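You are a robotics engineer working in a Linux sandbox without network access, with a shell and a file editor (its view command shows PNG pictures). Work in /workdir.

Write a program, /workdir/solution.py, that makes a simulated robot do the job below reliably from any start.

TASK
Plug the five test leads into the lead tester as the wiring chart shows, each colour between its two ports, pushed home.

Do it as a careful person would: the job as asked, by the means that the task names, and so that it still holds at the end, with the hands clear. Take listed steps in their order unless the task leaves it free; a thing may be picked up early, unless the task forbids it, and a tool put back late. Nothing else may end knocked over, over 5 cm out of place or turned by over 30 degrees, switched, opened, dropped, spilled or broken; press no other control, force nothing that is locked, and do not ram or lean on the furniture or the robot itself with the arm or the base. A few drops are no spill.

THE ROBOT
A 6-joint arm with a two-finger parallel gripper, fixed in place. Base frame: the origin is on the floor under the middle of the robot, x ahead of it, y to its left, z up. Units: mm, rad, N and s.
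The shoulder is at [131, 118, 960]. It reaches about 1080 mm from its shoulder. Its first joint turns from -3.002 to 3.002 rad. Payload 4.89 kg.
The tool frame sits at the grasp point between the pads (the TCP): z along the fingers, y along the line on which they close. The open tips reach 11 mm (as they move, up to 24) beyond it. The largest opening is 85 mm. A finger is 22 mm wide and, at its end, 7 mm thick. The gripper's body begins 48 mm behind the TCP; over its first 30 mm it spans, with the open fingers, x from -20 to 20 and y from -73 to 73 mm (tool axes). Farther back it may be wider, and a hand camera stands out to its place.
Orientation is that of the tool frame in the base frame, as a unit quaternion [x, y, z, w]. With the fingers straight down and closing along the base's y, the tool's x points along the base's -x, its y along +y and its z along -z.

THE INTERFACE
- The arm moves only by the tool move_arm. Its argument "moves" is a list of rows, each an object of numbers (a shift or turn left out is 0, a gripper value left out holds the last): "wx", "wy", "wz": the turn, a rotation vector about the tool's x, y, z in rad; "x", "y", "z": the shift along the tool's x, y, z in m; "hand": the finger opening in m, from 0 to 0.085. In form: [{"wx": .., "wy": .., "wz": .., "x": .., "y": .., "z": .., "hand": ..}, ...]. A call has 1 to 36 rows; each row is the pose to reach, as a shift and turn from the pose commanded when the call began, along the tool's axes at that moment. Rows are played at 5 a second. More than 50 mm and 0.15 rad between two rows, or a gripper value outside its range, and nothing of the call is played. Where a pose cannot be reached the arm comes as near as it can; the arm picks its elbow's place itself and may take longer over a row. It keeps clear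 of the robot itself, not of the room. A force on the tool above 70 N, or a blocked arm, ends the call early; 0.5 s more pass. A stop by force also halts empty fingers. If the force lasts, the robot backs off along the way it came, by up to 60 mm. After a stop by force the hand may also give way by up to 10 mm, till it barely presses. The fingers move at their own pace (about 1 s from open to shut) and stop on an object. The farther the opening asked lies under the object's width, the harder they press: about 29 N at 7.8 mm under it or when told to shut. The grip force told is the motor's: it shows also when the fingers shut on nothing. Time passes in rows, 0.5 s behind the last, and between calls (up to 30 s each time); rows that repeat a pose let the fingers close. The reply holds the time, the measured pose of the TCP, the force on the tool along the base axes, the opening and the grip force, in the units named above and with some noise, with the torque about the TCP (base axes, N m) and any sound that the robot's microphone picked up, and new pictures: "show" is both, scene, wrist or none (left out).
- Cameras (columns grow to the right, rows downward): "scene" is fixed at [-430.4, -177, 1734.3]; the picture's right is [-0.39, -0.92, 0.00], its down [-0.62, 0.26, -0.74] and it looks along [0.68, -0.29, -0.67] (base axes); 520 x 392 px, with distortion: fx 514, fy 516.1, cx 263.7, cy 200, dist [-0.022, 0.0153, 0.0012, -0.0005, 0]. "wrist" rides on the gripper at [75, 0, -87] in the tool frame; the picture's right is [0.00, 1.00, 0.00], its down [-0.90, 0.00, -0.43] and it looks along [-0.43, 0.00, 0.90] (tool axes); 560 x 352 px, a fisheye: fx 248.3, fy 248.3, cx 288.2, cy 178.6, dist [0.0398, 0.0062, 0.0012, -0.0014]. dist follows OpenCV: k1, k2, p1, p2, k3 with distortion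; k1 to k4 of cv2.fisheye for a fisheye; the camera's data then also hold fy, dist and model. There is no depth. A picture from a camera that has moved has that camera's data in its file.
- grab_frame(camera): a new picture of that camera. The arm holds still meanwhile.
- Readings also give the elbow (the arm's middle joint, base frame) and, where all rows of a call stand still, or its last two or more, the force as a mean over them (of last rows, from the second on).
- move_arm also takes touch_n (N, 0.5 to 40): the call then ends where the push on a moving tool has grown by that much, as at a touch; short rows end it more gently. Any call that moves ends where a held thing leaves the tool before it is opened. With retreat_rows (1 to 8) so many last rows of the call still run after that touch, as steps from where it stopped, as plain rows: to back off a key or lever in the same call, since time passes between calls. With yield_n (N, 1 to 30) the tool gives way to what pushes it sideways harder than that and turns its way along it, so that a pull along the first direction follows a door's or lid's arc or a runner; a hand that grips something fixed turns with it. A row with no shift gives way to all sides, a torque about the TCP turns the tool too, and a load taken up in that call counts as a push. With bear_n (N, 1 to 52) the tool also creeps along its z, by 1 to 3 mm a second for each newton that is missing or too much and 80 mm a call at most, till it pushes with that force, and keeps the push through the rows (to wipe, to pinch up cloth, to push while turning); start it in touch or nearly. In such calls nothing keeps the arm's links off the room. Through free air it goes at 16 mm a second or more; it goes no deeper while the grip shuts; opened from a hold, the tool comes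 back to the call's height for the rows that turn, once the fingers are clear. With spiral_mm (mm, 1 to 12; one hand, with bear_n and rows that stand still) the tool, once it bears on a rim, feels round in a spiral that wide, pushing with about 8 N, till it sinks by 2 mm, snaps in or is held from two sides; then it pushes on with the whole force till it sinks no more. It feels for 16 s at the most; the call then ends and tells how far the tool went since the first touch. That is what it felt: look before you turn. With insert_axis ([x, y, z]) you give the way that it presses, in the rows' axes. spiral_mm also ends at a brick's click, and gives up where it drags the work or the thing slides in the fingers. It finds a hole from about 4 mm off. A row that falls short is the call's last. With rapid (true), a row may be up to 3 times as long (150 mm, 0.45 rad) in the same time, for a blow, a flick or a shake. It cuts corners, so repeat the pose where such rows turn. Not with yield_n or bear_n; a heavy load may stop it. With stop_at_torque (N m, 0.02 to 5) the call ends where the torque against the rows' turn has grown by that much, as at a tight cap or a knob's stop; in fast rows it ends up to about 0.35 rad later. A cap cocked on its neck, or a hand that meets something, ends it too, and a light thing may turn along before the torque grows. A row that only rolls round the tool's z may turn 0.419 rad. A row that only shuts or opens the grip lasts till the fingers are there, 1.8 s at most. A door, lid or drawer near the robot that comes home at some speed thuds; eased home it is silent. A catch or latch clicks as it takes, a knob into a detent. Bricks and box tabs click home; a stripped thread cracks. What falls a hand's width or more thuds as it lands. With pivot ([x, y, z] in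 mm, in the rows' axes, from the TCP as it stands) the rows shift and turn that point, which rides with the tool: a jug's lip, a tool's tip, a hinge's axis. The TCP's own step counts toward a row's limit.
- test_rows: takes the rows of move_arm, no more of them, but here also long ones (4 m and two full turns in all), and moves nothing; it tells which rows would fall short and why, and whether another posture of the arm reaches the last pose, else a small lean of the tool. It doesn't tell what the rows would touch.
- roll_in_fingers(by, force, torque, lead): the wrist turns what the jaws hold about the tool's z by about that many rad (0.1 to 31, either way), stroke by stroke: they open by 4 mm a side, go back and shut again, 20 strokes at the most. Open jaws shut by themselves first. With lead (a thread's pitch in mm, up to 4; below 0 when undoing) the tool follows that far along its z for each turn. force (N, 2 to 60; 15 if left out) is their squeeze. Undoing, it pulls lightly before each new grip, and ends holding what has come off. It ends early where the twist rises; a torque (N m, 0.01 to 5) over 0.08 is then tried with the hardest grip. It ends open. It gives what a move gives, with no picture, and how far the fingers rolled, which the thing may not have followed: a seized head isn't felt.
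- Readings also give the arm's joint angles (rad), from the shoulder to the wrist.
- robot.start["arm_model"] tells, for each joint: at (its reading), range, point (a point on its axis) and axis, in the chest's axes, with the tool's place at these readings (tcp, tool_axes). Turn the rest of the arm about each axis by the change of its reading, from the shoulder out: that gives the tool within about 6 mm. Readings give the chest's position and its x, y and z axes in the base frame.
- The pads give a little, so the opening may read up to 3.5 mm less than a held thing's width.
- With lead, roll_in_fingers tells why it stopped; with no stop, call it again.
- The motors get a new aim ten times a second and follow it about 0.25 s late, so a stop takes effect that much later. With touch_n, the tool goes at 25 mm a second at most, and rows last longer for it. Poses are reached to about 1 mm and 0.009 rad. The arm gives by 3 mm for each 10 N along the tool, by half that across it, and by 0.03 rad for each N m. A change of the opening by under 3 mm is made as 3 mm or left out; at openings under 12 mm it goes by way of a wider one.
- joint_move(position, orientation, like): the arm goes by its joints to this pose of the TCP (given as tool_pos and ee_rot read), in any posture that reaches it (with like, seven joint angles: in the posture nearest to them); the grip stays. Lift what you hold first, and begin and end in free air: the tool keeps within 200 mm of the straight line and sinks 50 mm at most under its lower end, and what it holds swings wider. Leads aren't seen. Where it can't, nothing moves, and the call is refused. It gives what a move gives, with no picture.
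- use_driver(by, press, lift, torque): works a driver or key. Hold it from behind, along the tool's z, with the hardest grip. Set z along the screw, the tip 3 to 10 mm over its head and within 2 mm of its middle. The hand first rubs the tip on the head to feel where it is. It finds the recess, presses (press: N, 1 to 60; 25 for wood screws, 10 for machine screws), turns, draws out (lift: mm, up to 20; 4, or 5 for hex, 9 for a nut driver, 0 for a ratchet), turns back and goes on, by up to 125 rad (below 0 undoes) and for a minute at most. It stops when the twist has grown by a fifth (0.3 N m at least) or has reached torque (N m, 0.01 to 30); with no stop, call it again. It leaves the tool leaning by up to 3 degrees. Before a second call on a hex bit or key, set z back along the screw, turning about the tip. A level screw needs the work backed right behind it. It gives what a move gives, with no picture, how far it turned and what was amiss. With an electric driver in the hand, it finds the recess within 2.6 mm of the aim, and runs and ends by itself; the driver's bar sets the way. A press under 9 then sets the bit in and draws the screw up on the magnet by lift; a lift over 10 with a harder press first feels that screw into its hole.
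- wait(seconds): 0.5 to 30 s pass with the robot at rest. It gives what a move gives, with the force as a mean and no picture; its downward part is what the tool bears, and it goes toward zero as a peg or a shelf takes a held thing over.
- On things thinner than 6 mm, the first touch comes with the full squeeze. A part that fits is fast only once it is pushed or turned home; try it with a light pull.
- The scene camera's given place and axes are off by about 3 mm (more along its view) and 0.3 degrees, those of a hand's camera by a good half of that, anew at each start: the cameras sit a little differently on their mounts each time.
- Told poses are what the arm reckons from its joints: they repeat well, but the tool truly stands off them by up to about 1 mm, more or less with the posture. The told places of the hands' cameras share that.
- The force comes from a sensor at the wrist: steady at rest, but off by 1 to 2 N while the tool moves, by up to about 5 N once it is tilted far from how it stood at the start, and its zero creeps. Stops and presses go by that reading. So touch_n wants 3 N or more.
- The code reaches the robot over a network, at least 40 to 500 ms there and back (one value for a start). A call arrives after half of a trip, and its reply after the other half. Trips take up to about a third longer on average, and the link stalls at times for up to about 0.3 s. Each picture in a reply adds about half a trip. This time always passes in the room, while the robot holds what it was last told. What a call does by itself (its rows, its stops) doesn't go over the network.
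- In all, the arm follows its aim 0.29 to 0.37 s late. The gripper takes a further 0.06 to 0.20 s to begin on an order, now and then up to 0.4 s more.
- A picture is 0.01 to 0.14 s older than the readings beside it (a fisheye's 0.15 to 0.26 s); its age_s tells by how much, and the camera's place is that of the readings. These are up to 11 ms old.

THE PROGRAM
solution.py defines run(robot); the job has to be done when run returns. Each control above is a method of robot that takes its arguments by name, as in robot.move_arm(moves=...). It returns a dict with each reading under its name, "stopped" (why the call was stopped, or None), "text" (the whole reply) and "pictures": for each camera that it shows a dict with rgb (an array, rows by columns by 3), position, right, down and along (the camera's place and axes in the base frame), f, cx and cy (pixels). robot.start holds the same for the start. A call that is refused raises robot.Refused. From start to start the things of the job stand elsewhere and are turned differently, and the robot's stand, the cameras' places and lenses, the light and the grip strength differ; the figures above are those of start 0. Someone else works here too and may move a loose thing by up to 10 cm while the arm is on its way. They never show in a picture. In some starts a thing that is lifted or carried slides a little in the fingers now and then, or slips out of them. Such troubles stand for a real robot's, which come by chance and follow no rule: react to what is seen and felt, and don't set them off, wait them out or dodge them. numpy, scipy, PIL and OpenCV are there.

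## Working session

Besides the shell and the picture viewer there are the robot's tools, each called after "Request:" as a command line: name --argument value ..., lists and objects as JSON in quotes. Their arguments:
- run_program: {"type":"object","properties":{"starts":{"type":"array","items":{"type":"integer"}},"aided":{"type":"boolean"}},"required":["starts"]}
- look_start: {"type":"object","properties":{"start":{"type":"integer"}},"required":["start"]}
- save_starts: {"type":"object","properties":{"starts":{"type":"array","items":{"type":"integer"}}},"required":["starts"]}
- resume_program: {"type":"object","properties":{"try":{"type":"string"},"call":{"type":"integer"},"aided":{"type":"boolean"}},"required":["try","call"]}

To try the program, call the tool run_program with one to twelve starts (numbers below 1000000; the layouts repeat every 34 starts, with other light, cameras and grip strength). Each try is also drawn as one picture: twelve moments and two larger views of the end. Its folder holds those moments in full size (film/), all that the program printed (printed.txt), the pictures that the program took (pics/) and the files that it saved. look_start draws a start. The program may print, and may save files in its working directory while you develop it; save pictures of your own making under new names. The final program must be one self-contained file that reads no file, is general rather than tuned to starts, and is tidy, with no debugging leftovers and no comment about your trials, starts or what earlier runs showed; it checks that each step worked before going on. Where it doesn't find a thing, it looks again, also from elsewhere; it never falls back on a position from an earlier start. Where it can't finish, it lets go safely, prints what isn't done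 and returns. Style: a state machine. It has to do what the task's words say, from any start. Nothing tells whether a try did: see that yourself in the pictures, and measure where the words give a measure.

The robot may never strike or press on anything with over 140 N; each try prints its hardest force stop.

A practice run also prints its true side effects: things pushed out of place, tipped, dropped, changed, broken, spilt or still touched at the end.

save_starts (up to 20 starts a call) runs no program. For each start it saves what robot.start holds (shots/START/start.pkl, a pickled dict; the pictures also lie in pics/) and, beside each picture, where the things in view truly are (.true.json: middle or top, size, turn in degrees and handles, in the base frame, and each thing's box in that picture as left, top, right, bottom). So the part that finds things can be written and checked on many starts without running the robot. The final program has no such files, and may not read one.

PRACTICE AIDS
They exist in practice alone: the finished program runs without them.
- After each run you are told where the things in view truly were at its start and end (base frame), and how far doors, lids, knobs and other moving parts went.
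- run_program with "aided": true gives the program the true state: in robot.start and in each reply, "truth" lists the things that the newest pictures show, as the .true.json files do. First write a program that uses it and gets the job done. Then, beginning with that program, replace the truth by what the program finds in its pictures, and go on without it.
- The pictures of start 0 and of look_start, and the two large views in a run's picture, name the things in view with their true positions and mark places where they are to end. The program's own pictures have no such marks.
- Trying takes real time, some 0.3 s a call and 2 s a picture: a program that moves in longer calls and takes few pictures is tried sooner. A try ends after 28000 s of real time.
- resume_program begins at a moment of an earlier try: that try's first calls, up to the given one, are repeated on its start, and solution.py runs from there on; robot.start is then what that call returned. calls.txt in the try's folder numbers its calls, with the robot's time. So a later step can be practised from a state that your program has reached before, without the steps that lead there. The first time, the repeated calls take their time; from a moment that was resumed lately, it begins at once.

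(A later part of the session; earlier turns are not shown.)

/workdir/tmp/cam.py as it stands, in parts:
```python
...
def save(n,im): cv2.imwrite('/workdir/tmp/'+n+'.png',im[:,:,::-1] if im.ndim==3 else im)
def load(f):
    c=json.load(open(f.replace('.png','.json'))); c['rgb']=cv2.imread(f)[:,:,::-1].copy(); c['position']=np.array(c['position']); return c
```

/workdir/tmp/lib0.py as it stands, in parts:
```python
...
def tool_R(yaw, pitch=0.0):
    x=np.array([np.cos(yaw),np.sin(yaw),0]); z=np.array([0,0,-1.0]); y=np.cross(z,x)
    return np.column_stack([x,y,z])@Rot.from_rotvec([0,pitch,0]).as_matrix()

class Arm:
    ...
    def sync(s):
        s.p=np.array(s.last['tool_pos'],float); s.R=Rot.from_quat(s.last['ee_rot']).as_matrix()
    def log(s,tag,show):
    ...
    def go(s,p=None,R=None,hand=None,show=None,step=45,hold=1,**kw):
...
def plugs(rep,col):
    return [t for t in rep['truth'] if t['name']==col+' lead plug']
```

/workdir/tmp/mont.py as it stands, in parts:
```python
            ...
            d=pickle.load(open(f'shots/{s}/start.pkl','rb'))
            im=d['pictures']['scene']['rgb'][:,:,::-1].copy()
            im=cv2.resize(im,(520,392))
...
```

```bash
cd /workdir; cut -c1-420 runs/005_start0/printed.txt | sed 's/ee_rot/q/; s/gripper_//g; s/tool_pos/p/' | grep -v '   pic'
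```

```text
GO [ 430. -520. 1000.] t: 3.4 | p: [429.7, -520.4, 1000.5] | q: [0.708, 0.706, 0.001, -0.001] | force: [0.5, 0.2, -0.4] | torque: [-0.03, 0.1, 0.01] | width: 30.5 | force: 0.2 STOP: None
[{'name': 'red lead plug', 'centre': [363.0, -634.0, 746.0], 'size': [15.0, 12.0, 37.0], 'yaw': -168.0, 'tilt': 90, 'foot_top_z': [740.0, 752.0]}, {'name': 'red lead plug', 'centre': [318.0, -644.0, 746.0], 'size': [15.0, 12.0, 37.0], 'yaw': -168.0, 'tilt': 90, 'foot_top_z': [740.0, 752.0]}]
GO [ 360.8 -623.9  805.4] t: 5.8 | p: [360.3, -624.1, 805.6] | q: [0.625, 0.77, -0.081, 0.098] | force: [1.7, -0.5, -0.8] | torque: [0.03, 0.24, -0.06] | width: 30.5 | force: 0.0 STOP: None
GO [ 360.8 -623.9  765.4] t: 8.6 | p: [360.4, -624.1, 765.9] | q: [0.625, 0.77, -0.08, 0.099] | force: [1.0, -0.4, 0.7] | torque: [0.06, 0.13, -0.03] | width: 30.5 | force: 0.0 STOP: None
GO [ 360.4 -624.1  765.9] t: 10.9 | p: [360.6, -623.9, 766.5] | q: [0.625, 0.77, -0.08, 0.099] | force: [2.1, -0.6, 2.0] | mean force: [1.99, -0.26, 1.72] | torque: [0.05, 0.16, -0.06] | width: 14.9 | force: 29.0 STOP: None
nose in tool [-22.76673708   0.53789048  26.50873304]
GO [ 360.4 -609.1  810.9] t: 13.0 | p: [360.6, -608.9, 810.5] | q: [0.625, 0.77, -0.08, 0.099] | force: [0.8, 0.4, -0.8] | torque: [-0.07, 0.1, -0.06] | width: 14.9 | force: 29.6 STOP: None
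GO [ 542.3 -613.4  807.6] t: 16.0 | p: [542.3, -612.3, 807.1] | q: [0.698, 0.703, -0.094, 0.094] | force: [0.6, -0.6, -1.0] | torque: [0.04, 0.11, -0.02] | width: 14.9 | force: 28.0 STOP: None
GO [ 542.3 -648.4  797.6] t: 18.4 | p: [542.2, -647.3, 797.2] | q: [0.698, 0.703, -0.094, 0.094] | force: [1.6, 0.3, -0.6] | mean force: [1.73, 0.03, -0.7] | torque: [-0.06, 0.23, -0.08] | width: 14.9 | force: 28.6 STOP: None
[{'name': 'red lead plug', 'centre': [543.0, -658.0, 777.0], 'size': [15.0, 12.0, 37.0], 'yaw': -179.0, 'tilt': 91, 'foot_top_z': [770.0, 783.0]}, {'name': 'red lead plug', 'centre': [316.0, -645.0, 746.0], 'size': [15.0, 12.0, 37.0], 'yaw': 148.0, 'tilt': 90, 'foot_top_z': [740.0, 752.0]}]
GO [ 542.3 -650.4  797.6] t: 20.2 | p: [542.2, -649.6, 797.3] | q: [0.698, 0.703, -0.094, 0.094] | force: [1.2, 0.4, -0.4] | mean force: [1.06, 0.41, -0.29] | torque: [-0.04, 0.18, -0.06] | width: 14.9 | force: 28.3 STOP: None
GO [ 542.3 -652.4  797.6] t: 22.0 | p: [542.5, -651.8, 797.5] | q: [0.698, 0.703, -0.094, 0.094] | force: [1.1, 0.0, -1.5] | mean force: [1.41, 0.06, -1.64] | torque: [-0.04, 0.16, -0.04] | width: 14.9 | force: 29.3 STOP: None
GO [ 542.3 -654.4  797.6] t: 23.9 | p: [541.8, -653.0, 797.5] | q: [0.698, 0.703, -0.092, 0.094] | force: [1.4, 3.0, -1.6] | mean force: [1.36, 2.42, -1.59] | torque: [-0.09, 0.08, -0.04] | width: 14.9 | force: 28.7 STOP: None
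GO [ 542.3 -656.4  797.6] t: 25.6 | p: [541.9, -653.1, 797.6] | q: [0.699, 0.703, -0.092, 0.093] | force: [0.2, 7.1, -0.8] | mean force: [0.17, 7.08, -0.64] | torque: [-0.02, 0.14, -0.1] | width: 14.9 | force: 28.4 STOP: None
GO [ 542.3 -658.4  797.6] t: 27.4 | p: [542.0, -653.2, 797.7] | q: [0.7, 0.703, -0.091, 0.089] | force: [-1.2, 13.2, 0.8] | mean force: [-1.37, 13.01, 0.79] | torque: [0.08, 0.16, -0.14] | width: 14.9 | force: 28.6 STOP: None
GO [ 542.3 -660.4  797.6] t: 29.1 | p: [542.1, -653.4, 797.9] | q: [0.7, 0.703, -0.088, 0.087] | force: [-0.8, 19.0, 0.8] | mean force: [-1.6, 19.0, 1.14] | torque: [0.13, 0.15, -0.16] | width: 14.9 | force: 29.3 STOP: None
GO [ 542.3 -662.4  797.6] t: 30.9 | p: [542.3, -653.5, 797.9] | q: [0.701, 0.702, -0.088, 0.085] | force: [-3.0, 23.6, 1.4] | mean force: [-2.69, 23.38, 1.49] | torque: [0.14, 0.15, -0.22] | width: 15.1 | force: 28.9 STOP: None
GO [ 542.3 -664.4  797.6] t: 32.7 | p: [542.8, -653.8, 797.7] | q: [0.702, 0.702, -0.086, 0.083] | force: [-4.0, 29.2, 2.8] | mean force: [-4.11, 29.25, 2.67] | torque: [0.3, 0.24, -0.26] | width: 15.1 | force: 28.4 STOP: None
GO [ 542.3 -664.4  797.6] t: 34.1 | p: [542.9, -653.8, 797.7] | q: [0.701, 0.703, -0.086, 0.082] | force: [-3.7, 28.7, 2.7] | mean force: [-3.95, 29.07, 2.56] | torque: [0.35, 0.26, -0.19] | width: 15.1 | force: 28.6 STOP: None
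[{'name': 'red lead plug', 'centre': [543.0, -664.0, 777.0], 'size': [15.0, 12.0, 37.0], 'yaw': 180.0, 'tilt': 89, 'foot_top_z': [771.0, 783.0]}, {'name': 'red lead plug', 'centre': [316.0, -645.0, 746.0], 'size': [15.0, 12.0, 37.0], 'yaw': 146.0, 'tilt': 90, 'foot_top_z': [740.0, 752.0]}]
GO [ 542.3 -664.4  797.6] t: 37.3 | p: [542.8, -653.8, 797.6] | q: [0.701, 0.704, -0.086, 0.082] | force: [0.9, 0.2, -1.2] | mean force: [0.92, 0.18, -1.24] | torque: [-0.06, 0.14, -0.05] | width: 28.1 | force: 0.0 STOP: None
GO [ 542.3 -654.4  847.6] t: 39.3 | p: [542.2, -653.8, 847.3] | q: [0.7, 0.702, -0.093, 0.094] | force: [2.6, 0.2, -1.5] | torque: [-0.07, 0.36, -0.11] | width: 28.1 | force: 0.1 STOP: None
GO [ 430. -560.  980.] t: 41.7 | p: [429.8, -558.0, 979.2] | q: [0.706, 0.708, -0.002, 0.001] | force: [1.4, -0.5, -0.6] | torque: [0.05, 0.19, 0.0] | width: 28.1 | force: 0.1 STOP: None
[{'name': 'red lead plug', 'centre': [546.0, -663.0, 759.0], 'size': [15.0, 12.0, 37.0], 'yaw': -156.0, 'tilt': 96, 'foot_top_z': [751.0, 767.0]}, {'name': 'red lead plug', 'centre': [316.0, -644.0, 746.0], 'size': [15.0, 12.0, 37.0], 'yaw': 145.0, 'tilt': 90, 'foot_top_z': [740.0, 752.0]}]
[{'name': 'red lead plug', 'centre': [546.0, -663.0, 759.0], 'size': [15.0, 12.0, 37.0], 'yaw': -156.0, 'tilt': 96, 'foot_top_z': [751.0, 767.0]}, {'name': 'red lead plug', 'centre': [316.0, -644.0, 746.0], 'size': [15.0, 12.0, 37.0], 'yaw': 145.0, 'tilt': 90, 'foot_top_z': [740.0, 752.0]}]
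GO [ 541.8 -653.5  818.4] t: 44.0 | p: [541.8, -652.2, 817.6] | q: [0.539, 0.832, -0.074, 0.109] | force: [0.7, 0.5, -0.3] | torque: [-0.08, 0.09, -0.05] | width: 30.8 | force: 0.0 STOP: None
GO [ 541.8 -653.5  778.4] t: 47.0 | p: [542.0, -652.2, 778.1] | q: [0.54, 0.831, -0.074, 0.109] | force: [1.6, -0.3, -0.2] | torque: [0.07, 0.23, -0.06] | width: 30.8 | force: 0.1 STOP: None
GO [ 542.  -652.2  778.1] t: 49.2 | p: [542.0, -652.1, 778.3] | q: [0.54, 0.831, -0.074, 0.109] | force: [2.0, -0.4, 0.2] | mean force: [1.77, -0.17, 0.2] | torque: [0.06, 0.26, -0.07] | width: 14.9 | force: 28.5 STOP: None
nose in tool [-23.96288259  -0.59950958  26.27490503]
GO [ 542.  -637.2  823.1] t: 51.3 | p: [541.6, -637.4, 823.0] | q: [0.54, 0.831, -0.074, 0.109] | force: [1.6, -0.8, -1.2] | torque: [0.07, 0.19, -0.06] | width: 14.9 | force: 28.9 STOP: None
GO [ 391.4 -612.3  807. ] t: 54.2 | p: [390.9, -613.3, 806.6] | q: [0.699, 0.703, -0.088, 0.092] | force: [2.0, -0.1, -0.6] | torque: [0.02, 0.26, -0.09] | width: 14.9 | force: 28.6 STOP: None
GO [ 391.4 -647.3  797. ] t: 56.5 | p: [390.9, -648.0, 796.5] | q: [0.699, 0.703, -0.091, 0.093] | force: [1.5, 0.3, -1.1] | mean force: [1.55, 0.03, -0.87] | torque: [-0.07, 0.2, -0.06] | width: 14.9 | force: 28.5 STOP: None
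[{'name': 'red lead plug', 'centre': [392.0, -660.0, 778.0], 'size': [15.0, 12.0, 37.0], 'yaw': -179.0, 'tilt': 96, 'foot_top_z': [770.0, 786.0]}, {'name': 'red lead plug', 'centre': [319.0, -643.0, 746.0], 'size': [15.0, 12.0, 37.0], 'yaw': 164.0, 'tilt': 90, 'foot_top_z': [740.0, 752.0]}]
GO [ 391.4 -649.3  797. ] t: 58.4 | p: [390.9, -650.3, 796.6] | q: [0.699, 0.703, -0.091, 0.093] | force: [1.3, -0.6, -1.7] | mean force: [1.27, -0.43, -1.43] | torque: [0.03, 0.2, -0.06] | width: 14.9 | force: 29.1 STOP: None
GO [ 391.4 -651.3  797. ] t: 60.3 | p: [391.8, -652.0, 797.1] | q: [0.699, 0.704, -0.091, 0.093] | force: [3.4, 2.4, 0.3] | mean force: [3.25, 2.4, 0.25] | torque: [-0.04, 0.21, -0.03] | width: 14.9 | force: 28.9 STOP: None
GO [ 391.4 -653.3  797. ] t: 62.0 | p: [391.8, -652.9, 797.0] | q: [0.698, 0.704, -0.091, 0.093] | force: [3.2, 3.2, -0.5] | mean force: [3.34, 3.3, -0.44] | torque: [-0.01, 0.12, -0.01] | width: 14.9 | force: 29.0 STOP: None
GO [ 391.4 -655.3  797. ] t: 63.7 | p: [391.9, -653.8, 796.9] | q: [0.699, 0.704, -0.09, 0.092] | force: [1.5, 7.1, 2.8] | mean force: [1.76, 6.98, 2.61] | torque: [0.01, 0.16, -0.06] | width: 14.9 | force: 29.1 STOP: None
GO [ 391.4 -657.3  797. ] t: 65.6 | p: [391.9, -654.3, 797.0] | q: [0.699, 0.704, -0.09, 0.091] | force: [2.0, 11.3, 3.5] | mean force: [1.88, 11.28, 3.47] | torque: [0.07, 0.2, -0.07] | width: 14.9 | force: 29.0 STOP: None
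GO [ 391.4 -659.3  797. ] t: 67.3 | p: [392.0, -655.4, 797.2] | q: [0.698, 0.705, -0.089, 0.09] | force: [2.8, 15.0, 3.7] | mean force: [2.55, 14.57, 3.61] | torque: [0.14, 0.22, -0.07] | width: 14.9 | force: 29.0 STOP: None
GO [ 391.4 -661.3  797. ] t: 69.0 | p: [392.0, -656.0, 797.6] | q: [0.699, 0.704, -0.087, 0.088] | force: [1.7, 20.4, 4.1] | mean force: [1.63, 20.37, 4.19] | torque: [0.17, 0.21, -0.09] | width: 14.9 | force: 28.7 STOP: None
GO [ 391.4 -663.3  797. ] t: 70.8 | p: [392.1, -656.8, 797.5] | q: [0.699, 0.705, -0.087, 0.087] | force: [1.3, 22.5, 4.3] | mean force: [1.61, 23.17, 4.54] | torque: [0.2, 0.19, -0.08] | width: 14.9 | force: 28.6 STOP: None
GO [ 391.4 -665.3  797. ] t: 72.5 | p: [392.0, -658.5, 797.4] | q: [0.699, 0.705, -0.085, 0.086] | force: [1.8, 24.3, 4.1] | mean force: [0.75, 26.52, 4.94] | torque: [0.34, 0.21, -0.08] | width: 14.9 | force: 29.1 STOP: None
GO [ 391.4 -667.3  797. ] t: 74.2 | p: [392.0, -659.5, 797.0] | q: [0.7, 0.704, -0.085, 0.085] | force: [0.4, 25.7, 4.9] | mean force: [0.78, 26.86, 5.52] | torque: [0.37, 0.06, -0.09] | width: 14.9 | force: 29.0 STOP: None
GO [ 391.4 -667.3  797. ] t: 75.7 | p: [392.0, -659.9, 796.8] | q: [0.7, 0.704, -0.085, 0.085] | force: [1.9, 24.0, 4.3] | mean force: [1.11, 24.99, 4.99] | torque: [0.39, 0.3, -0.03] | width: 14.9 | force: 29.2 STOP: None
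[{'name': 'red lead plug', 'centre': [393.0, -670.0, 778.0], 'size': [15.0, 12.0, 37.0], 'yaw': -179.0, 'tilt': 96, 'foot_top_z': [771.0, 786.0]}, {'name': 'red lead plug', 'centre': [319.0, -643.0, 746.0], 'size': [15.0, 12.0, 37.0], 'yaw': 165.0, 'tilt': 90, 'foot_top_z': [740.0, 752.0]}]
GO [ 391.4 -667.3  797. ] t: 78.5 | p: [392.1, -660.3, 795.9] | q: [0.699, 0.705, -0.083, 0.083] | force: [1.0, 0.2, -0.3] | mean force: [1.13, 0.22, -0.24] | torque: [-0.03, 0.15, -0.04] | width: 28.1 | force: 0.0 STOP: None
GO [ 391.4 -657.3  847. ] t: 80.6 | p: [391.2, -658.4, 846.1] | q: [0.701, 0.701, -0.09, 0.091] | force: [1.2, 0.6, -0.7] | torque: [-0.1, 0.17, -0.06] | width: 28.1 | force: 0.1 STOP: None
GO [ 430. -560.  980.] t: 82.7 | p: [429.1, -560.9, 980.1] | q: [0.706, 0.709, 0.002, 0.0] | force: [0.4, -0.7, -1.0] | torque: [0.08, 0.05, 0.0] | width: 28.1 | force: 0.1 STOP: None
[{'name': 'red lead plug', 'centre': [393.0, -670.0, 779.0], 'size': [15.0, 12.0, 37.0], 'yaw': -179.0, 'tilt': 94, 'foot_top_z': [772.0, 786.0]}, {'name': 'red lead plug', 'centre': [319.0, -643.0, 746.0], 'size': [15.0, 12.0, 37.0], 'yaw': 165.0, 'tilt': 90, 'foot_top_z': [740.0, 752.0]}]
```

View /workdir/runs/005_start0/film.png

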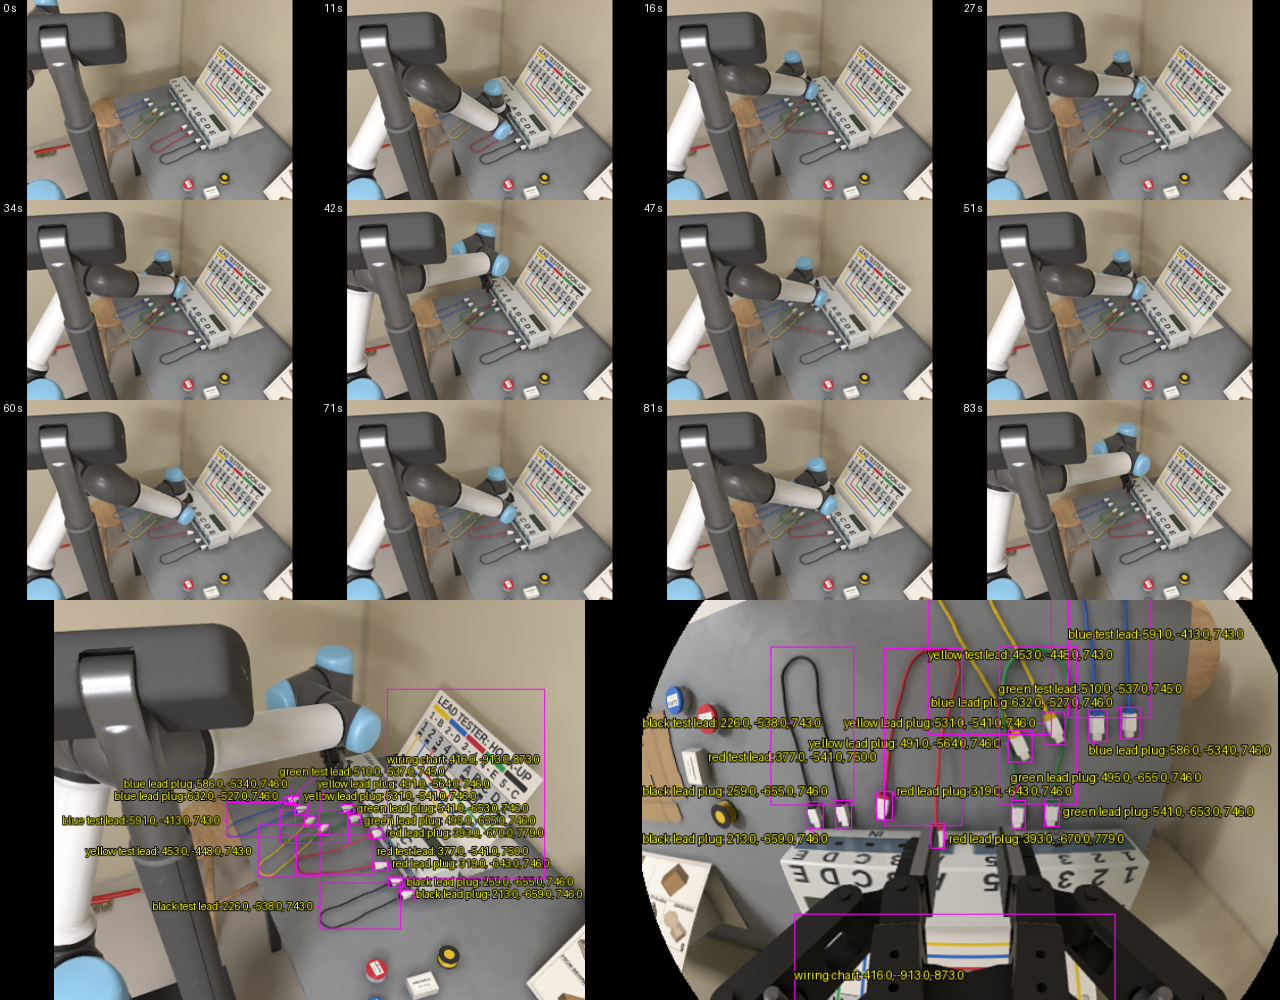

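```bash
cd /workdir/tmp; grep -n -B1 '   pic' ../runs/005_start0/printed.txt | cut -c1-50 | grep -v '^--' | paste - - ; cat > crops.py <<'E'
import sys
from cam import *
d=sys.argv[1]; idx=[int(x) for x in sys.argv[2].split(',')]
x0,x1,y0,y1=[int(v) for v in (sys.argv[3].split(',') if len(sys.argv)>3 else '228,348,160,300'.split(','))]
sc=float(sys.argv[4]) if len(sys.argv)>4 else 4
ims=[]
for i in idx:
    c=pickle.load(open(f'../runs/{d}/r{i}.pkl','rb'))['pictures']['wrist']
    im=cv2.resize(c['rgb'][y0:y1,x0:x1],None,fx=sc,fy=sc,interpolation=cv2.INTER_CUBIC)
    cv2.putText(im,str(i),(5,25),0,1,(255,255,0),2); ims.append(im)
n=max(1,2000//ims[0].shape[1])
while len(ims)%n and len(ims)>n: ims.append(ims[0]*0)
save('a',np.vstack([np.hstack(ims[i:i+n]) for i in range(0,len(ims),n)]))
E
python3 crops.py 005_start0 2,3,4,5,6,8,10,11,19,21,24,25
```

```text
1-GO [ 430. -520. 1000.] t: 3.4 | tool_pos: [429.7	2:   pic 0
4-GO [ 360.8 -623.9  805.4] t: 5.8 | tool_pos: [36	5:   pic 1
6-GO [ 360.8 -623.9  765.4] t: 8.6 | tool_pos: [36	7:   pic 2
8-GO [ 360.4 -624.1  765.9] t: 10.9 | tool_pos: [3	9:   pic 3
11-GO [ 360.4 -609.1  810.9] t: 13.0 | tool_pos: [	12:   pic 4
13-GO [ 542.3 -613.4  807.6] t: 16.0 | tool_pos: [	14:   pic 5
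15-GO [ 542.3 -648.4  797.6] t: 18.4 | tool_pos: [	16:   pic 6
18-GO [ 542.3 -650.4  797.6] t: 20.2 | tool_pos: [	19:   pic 7
22-GO [ 542.3 -656.4  797.6] t: 25.6 | tool_pos: [	23:   pic 8
26-GO [ 542.3 -662.4  797.6] t: 30.9 | tool_pos: [	27:   pic 9
29-GO [ 542.3 -664.4  797.6] t: 34.1 | tool_pos: [	30:   pic 10
32-GO [ 542.3 -664.4  797.6] t: 37.3 | tool_pos: [	33:   pic 11
34-GO [ 542.3 -654.4  847.6] t: 39.3 | tool_pos: [	35:   pic 12
36-GO [ 430. -560.  980.] t: 41.7 | tool_pos: [429	37:   pic 13
40-GO [ 541.8 -653.5  818.4] t: 44.0 | tool_pos: [	41:   pic 14
42-GO [ 541.8 -653.5  778.4] t: 47.0 | tool_pos: [	43:   pic 15
44-GO [ 542.  -652.2  778.1] t: 49.2 | tool_pos: [	45:   pic 16
47-GO [ 542.  -637.2  823.1] t: 51.3 | tool_pos: [	48:   pic 17
49-GO [ 391.4 -612.3  807. ] t: 54.2 | tool_pos: [	50:   pic 18
51-GO [ 391.4 -647.3  797. ] t: 56.5 | tool_pos: [	52:   pic 19
54-GO [ 391.4 -649.3  797. ] t: 58.4 | tool_pos: [	55:   pic 20
58-GO [ 391.4 -655.3  797. ] t: 63.7 | tool_pos: [	59:   pic 21
62-GO [ 391.4 -661.3  797. ] t: 69.0 | tool_pos: [	63:   pic 22
66-GO [ 391.4 -667.3  797. ] t: 74.2 | tool_pos: [	67:   pic 23
68-GO [ 391.4 -667.3  797. ] t: 75.7 | tool_pos: [	69:   pic 24
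71-GO [ 391.4 -667.3  797. ] t: 78.5 | tool_pos: [	72:   pic 25
73-GO [ 391.4 -657.3  847. ] t: 80.6 | tool_pos: [	74:   pic 26
75-GO [ 430. -560.  980.] t: 82.7 | tool_pos: [429	76:   pic 27
```

View /workdir/tmp/a.png

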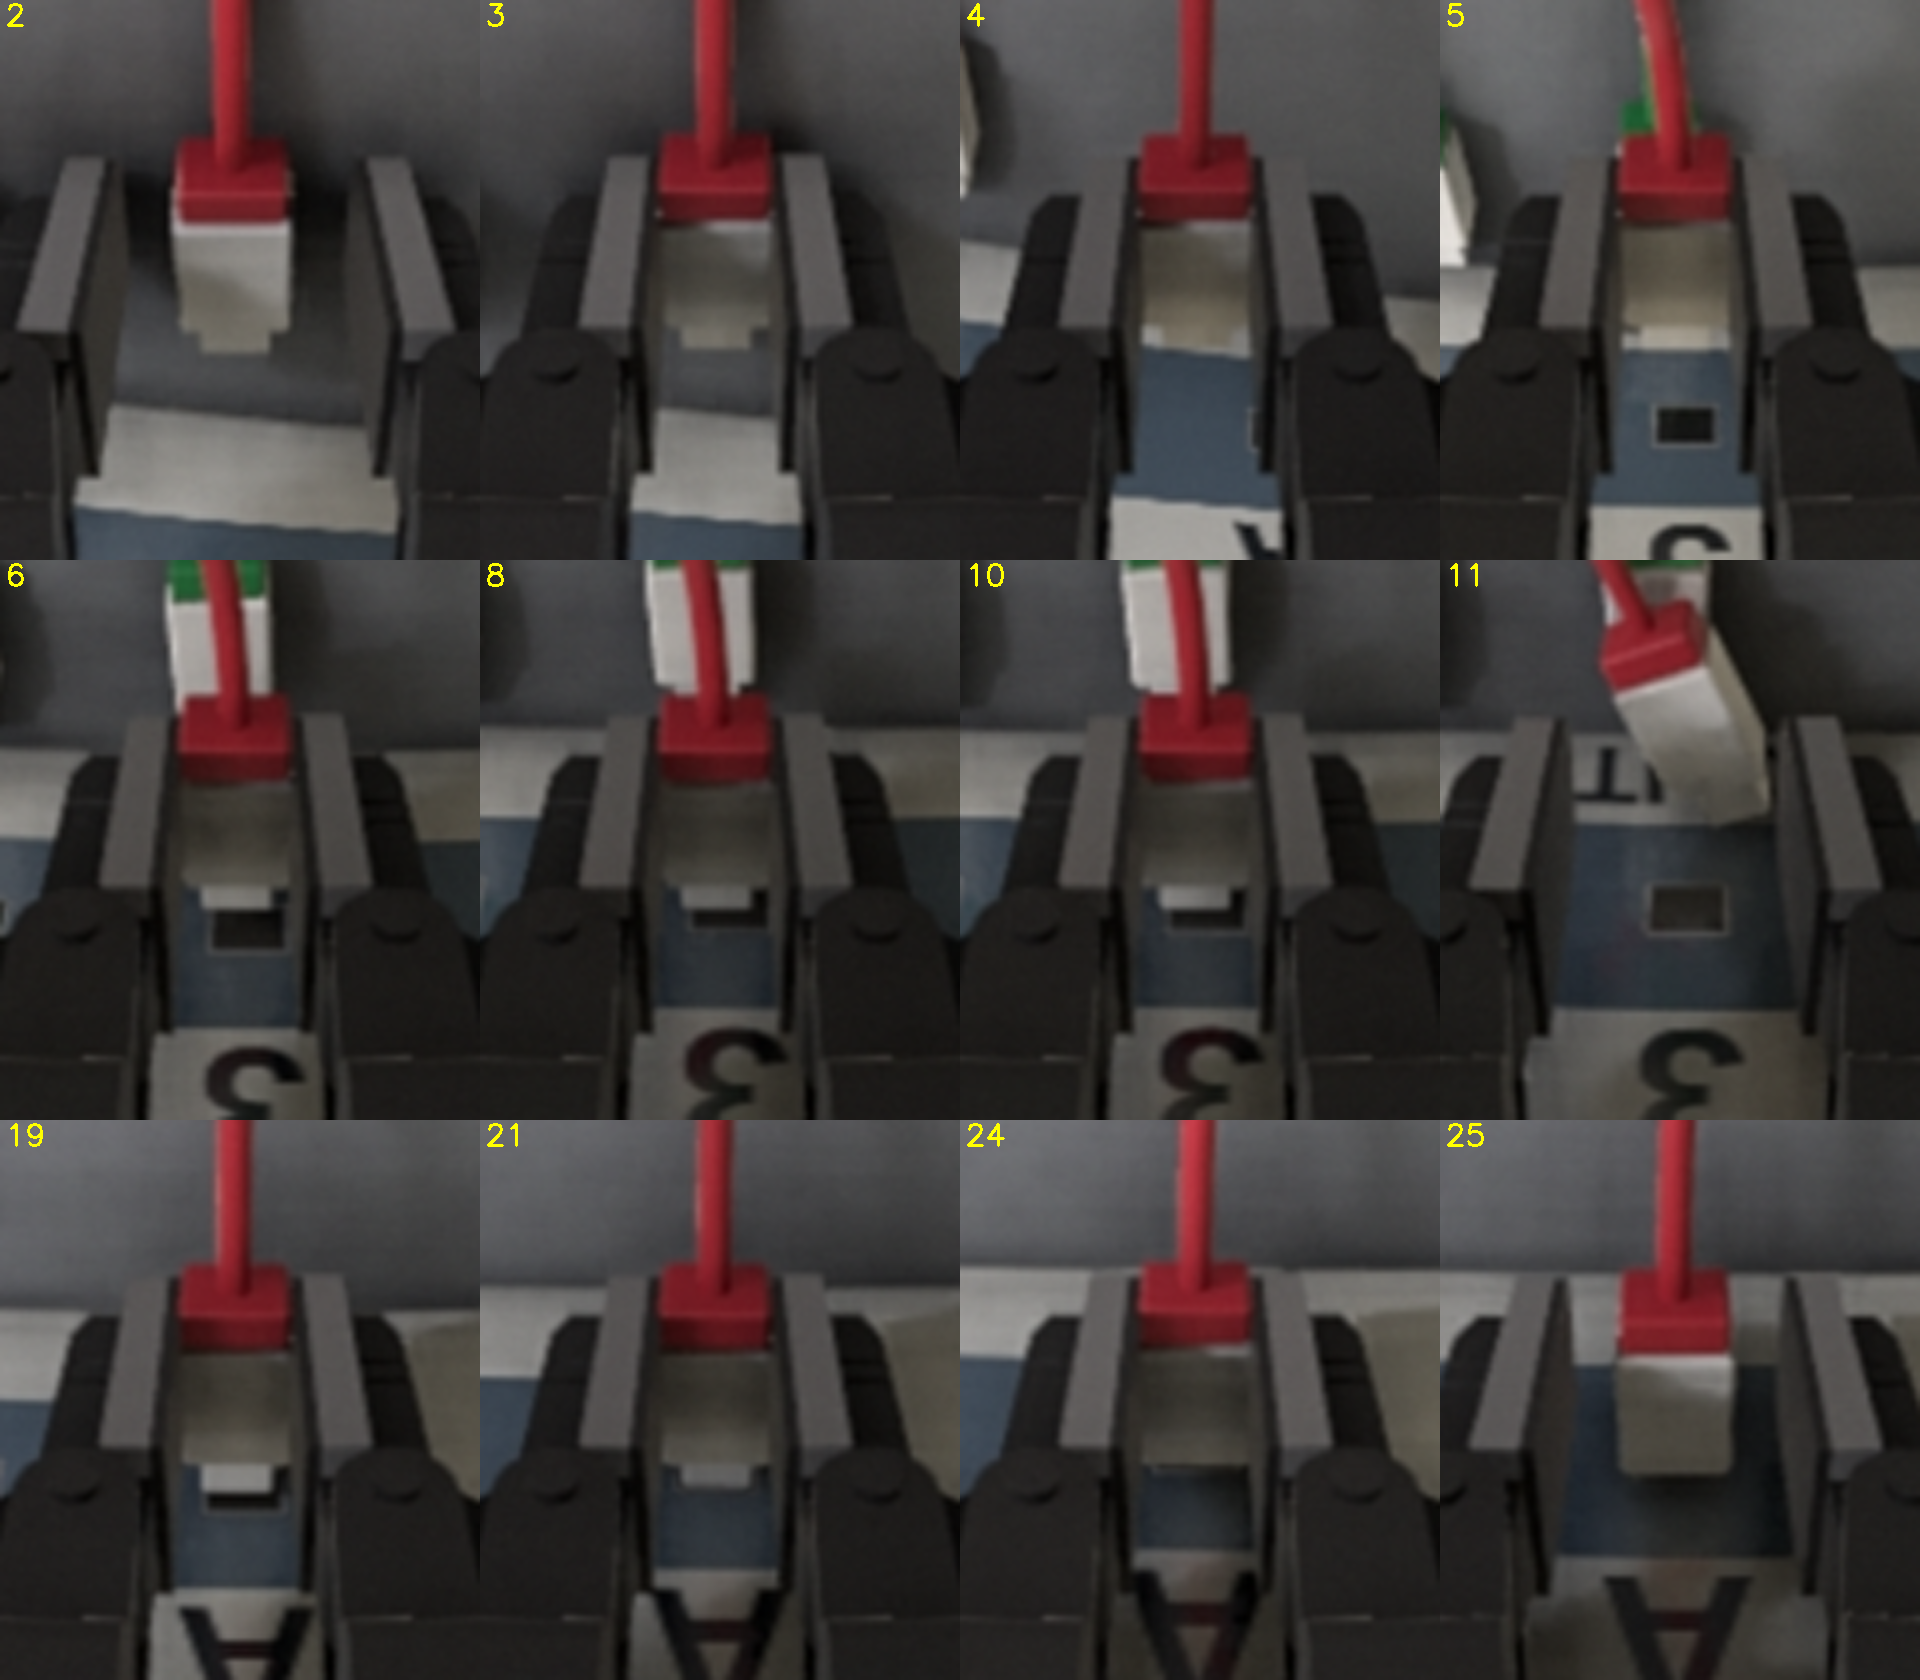

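```bash
cd /workdir; cat tmp/lib0.py > solution.py; cat >> solution.py <<'E'
PU=np.array([-208,-164,-120,-76,-32,32,76,120,164,208.])
def port(i): return np.array([424.2-PU[i],-682.2,780.3])
def run(robot):
    a=Arm(robot)
    pitch=-0.26
    a.go([430,-520,1000],tool_R(np.pi/2),show='wrist',hand=30)
    for k,(col,pi) in enumerate((('green',3),('green',9),('red',2),('red',5),('black',4),('black',7),('yellow',0),('yellow',6),('blue',1),('blue',8))):
        ps=plugs(a.last,col)
        ps=[p for p in ps if p['centre'][2]<770]
        t=max(ps,key=lambda p:p['centre'][0])
        print('=====',col,pi,t)
        h=np.radians(t['yaw']+90); d=np.array([np.cos(h),np.sin(h),0])
        R=tool_R(h+np.pi,pitch)
        g=np.array(t['centre'])-d*6
        L=17.0
        tcp=g-R[:,2]*L+[0,0,3]
        a.go(tcp+[0,0,40],R,show='wrist',hand=28)
        a.go(tcp,R,step=10,touch_n=5)
        a.go(hand=0,show='wrist',hold=1)
        off=a.R.T@(np.array(t['centre'])+d*18.5-a.p)
        a.go(a.p+[0,15,55],step=15)
        R=tool_R(np.pi/2,pitch)
        P=port(pi)
        a.go(P+[0,45,20]-R@off,R,step=25,show='wrist')
        a.go(P+[0,5,0]-R@off,R,step=10,show='wrist',hold=2)
        print([p for p in plugs(a.last,col) if p['centre'][2]>770])
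        if k<2:
            for j in range(14):
                a.go(a.p+[0,-2,0],hold=3)
                if abs(a.last['force'][1])>38: break
        elif k<4:
            a.go(a.p+[0,-35,0],step=2,touch_n=35,hold=0)
        elif k<7:
            a.go(hold=3,bear_n=30,spiral_mm=4,insert_axis=list(a.R.T@[0,-1,0]))
        else:
            a.go(hold=20,bear_n=30,insert_axis=list(a.R.T@[0,-1,0]))
        a.go(show='wrist')
        print([p for p in plugs(a.last,col) if p['centre'][2]>770])
        a.sync()
        a.go(hand=28,hold=1,show='wrist')
        a.go(a.p+[0,10,50],step=15)
        a.go([430,-560,960],tool_R(np.pi/2),show='wrist')
        print(plugs(a.last,col))
E
```

```text
(no output)
```

Request:
run_program --starts '[0]' --aided true

```text
start 0: the program ran to its end; ended at 328 s after 133 calls; force stops 0; side effects: none; picture: runs/006_start0/film.png
truly, at the start (base frame, mm): yellow test lead middle [453.0, -448.0, 743.0]; yellow lead plug middle [531.0, -541.0, 746.0], turned -151.0 degrees; yellow lead plug middle [491.0, -563.0, 746.0], turned -151.0 degrees; blue test lead middle [591.0, -413.0, 743.0]; blue lead plug middle [632.0, -527.0, 746.0], turned -171.0 degrees; blue lead plug middle [586.0, -534.0, 746.0], turned -171.0 degrees; red test lead middle [315.0, -522.0, 743.0]; red lead plug middle [363.0, -634.0, 746.0], turned -168.0 degrees; red lead plug middle [318.0, -644.0, 746.0], turned -168.0 degrees; green test lead middle [510.0, -537.0, 745.0]; green lead plug middle [541.0, -653.0, 746.0], turned -177.0 degrees; green lead plug middle [495.0, -655.0, 746.0], turned -177.0 degrees; black test lead middle [226.0, -538.0, 743.0]; black lead plug middle [259.0, -655.0, 746.0], turned -175.0 degrees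; black lead plug middle [213.0, -659.0, 746.0], turned -175.0 degrees
truly, at the end (base frame, mm): yellow test lead middle [489.0, -576.0, 761.0]; yellow lead plug middle [632.0, -668.0, 779.0], turned -178.0 degrees; yellow lead plug middle [349.0, -672.0, 780.0], turned 180.0 degrees; blue test lead middle [375.0, -552.0, 750.0]; blue lead plug middle [264.0, -658.0, 746.0], turned -37.0 degrees; blue lead plug middle [502.0, -645.0, 746.0], turned 45.0 degrees; red test lead middle [389.0, -548.0, 750.0]; red lead plug middle [393.0, -673.0, 780.0], turned -180.0 degrees; red lead plug middle [318.0, -647.0, 746.0], turned 151.0 degrees; green test lead middle [307.0, -555.0, 746.0]; green lead plug middle [239.0, -649.0, 747.0], turned 145.0 degrees; green lead plug middle [294.0, -663.0, 746.0], turned 177.0 degrees; black test lead middle [350.0, -565.0, 752.0]; black lead plug middle [457.0, -672.0, 781.0], turned -180.0 degrees; black lead plug middle [210.0, -658.0, 746.0], turned 142.0 degrees; wiring chart middle [416.0, -913.0, 873.0], turned 180.0 degrees
 | tool_pos: [583.2, -637.4, 822.9] | ee_rot: [0.78, 0.609, -0.108, 0.093] | force: [1.1, 0.4, -1.4] | torque: [-0.11, 0.18, -0.07] | gripper_width: 15.1 | gripper_force: 29.4 STOP: None
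GO [ 262.5 -619.   820.8] t: 312.4 | tool_pos: [262.6, -619.2, 821.6] | ee_rot: [0.7, 0.702, -0.094, 0.088] | force: [1.7, 0.0, -1.3] | torque: [-0.04, 0.22, -0.08] | gripper_width: 15.1 | gripper_force: 29.2 STOP: None
   pic 66
GO [ 262.5 -659.   800.8] t: 314.9 | tool_pos: [262.3, -659.2, 801.7] | ee_rot: [0.701, 0.701, -0.094, 0.092] | force: [1.8, -0.3, 0.7] | mean force: [1.69, -0.41, 0.39] | torque: [0.09, 0.24, -0.06] | gripper_width: 15.1 | gripper_force: 28.2 STOP: None
   pic 67
[{'name': 'blue lead plug', 'centre': [263.0, -659.0, 782.0], 'size': [15.0, 12.0, 37.0], 'yaw': 180.0, 'tilt': 75, 'foot_top_z': [772.0, 793.0]}]
GO [ 262.5 -659.   800.8] t: 320.1 | tool_pos: [262.4, -664.3, 801.3] | ee_rot: [0.701, 0.704, -0.085, 0.08] | force: [-1.9, 29.6, 3.5] | mean force: [-1.59, 27.16, 3.7] | torque: [0.45, 0.18, 0.03] | gripper_width: 15.1 | gripper_force: 28.3 STOP: None
GO [ 262.4 -664.3  801.3] t: 321.4 | tool_pos: [262.5, -664.3, 801.2] | ee_rot: [0.701, 0.704, -0.085, 0.08] | force: [-1.8, 29.4, 3.3] | mean force: [-1.82, 29.38, 3.73] | torque: [0.46, 0.17, 0.03] | gripper_width: 15.1 | gripper_force: 28.5 STOP: None
   pic 68
[{'name': 'blue lead plug', 'centre': [263.0, -664.0, 782.0], 'size': [15.0, 12.0, 37.0], 'yaw': -179.0, 'tilt': 73, 'foot_top_z': [771.0, 793.0]}]
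GO [ 262.5 -664.3  801.2] t: 323.7 | tool_pos: [261.9, -665.2, 800.9] | ee_rot: [0.701, 0.704, -0.084, 0.08] | force: [1.6, 0.5, -0.6] | mean force: [1.46, 0.73, -0.64] | torque: [-0.08, 0.23, -0.05] | gripper_width: 28.1 | gripper_force: 0.0 STOP: None
   pic 69
GO [ 262.5 -654.3  851.2] t: 325.7 | tool_pos: [262.6, -662.3, 851.2] | ee_rot: [0.701, 0.701, -0.093, 0.09] | force: [0.3, -0.3, -0.6] | torque: [0.02, 0.05, -0.03] | gripper_width: 28.1 | gripper_force: 0.0 STOP: None
GO [ 430. -560.  960.] t: 327.8 | tool_pos: [429.9, -565.0, 958.2] | ee_rot: [0.708, 0.707, -0.01, 0.011] | force: [-0.5, -0.6, -0.7] | torque: [0.09, -0.08, 0.01] | gripper_width: 28.1 | gripper_force: 0.1 STOP: None
   pic 70
[{'name': 'blue lead plug', 'centre': [264.0, -658.0, 746.0], 'size': [15.0, 12.0, 37.0], 'yaw': -37.0, 'tilt': 89, 'foot_top_z': [740.0, 752.0]}, {'name': 'blue lead plug', 'centre': [502.0, -645.0, 746.0], 'size': [15.0, 12.0, 37.0], 'yaw': 45.0, 'tilt': 90, 'foot_top_z': [740.0, 752.0]}]
```

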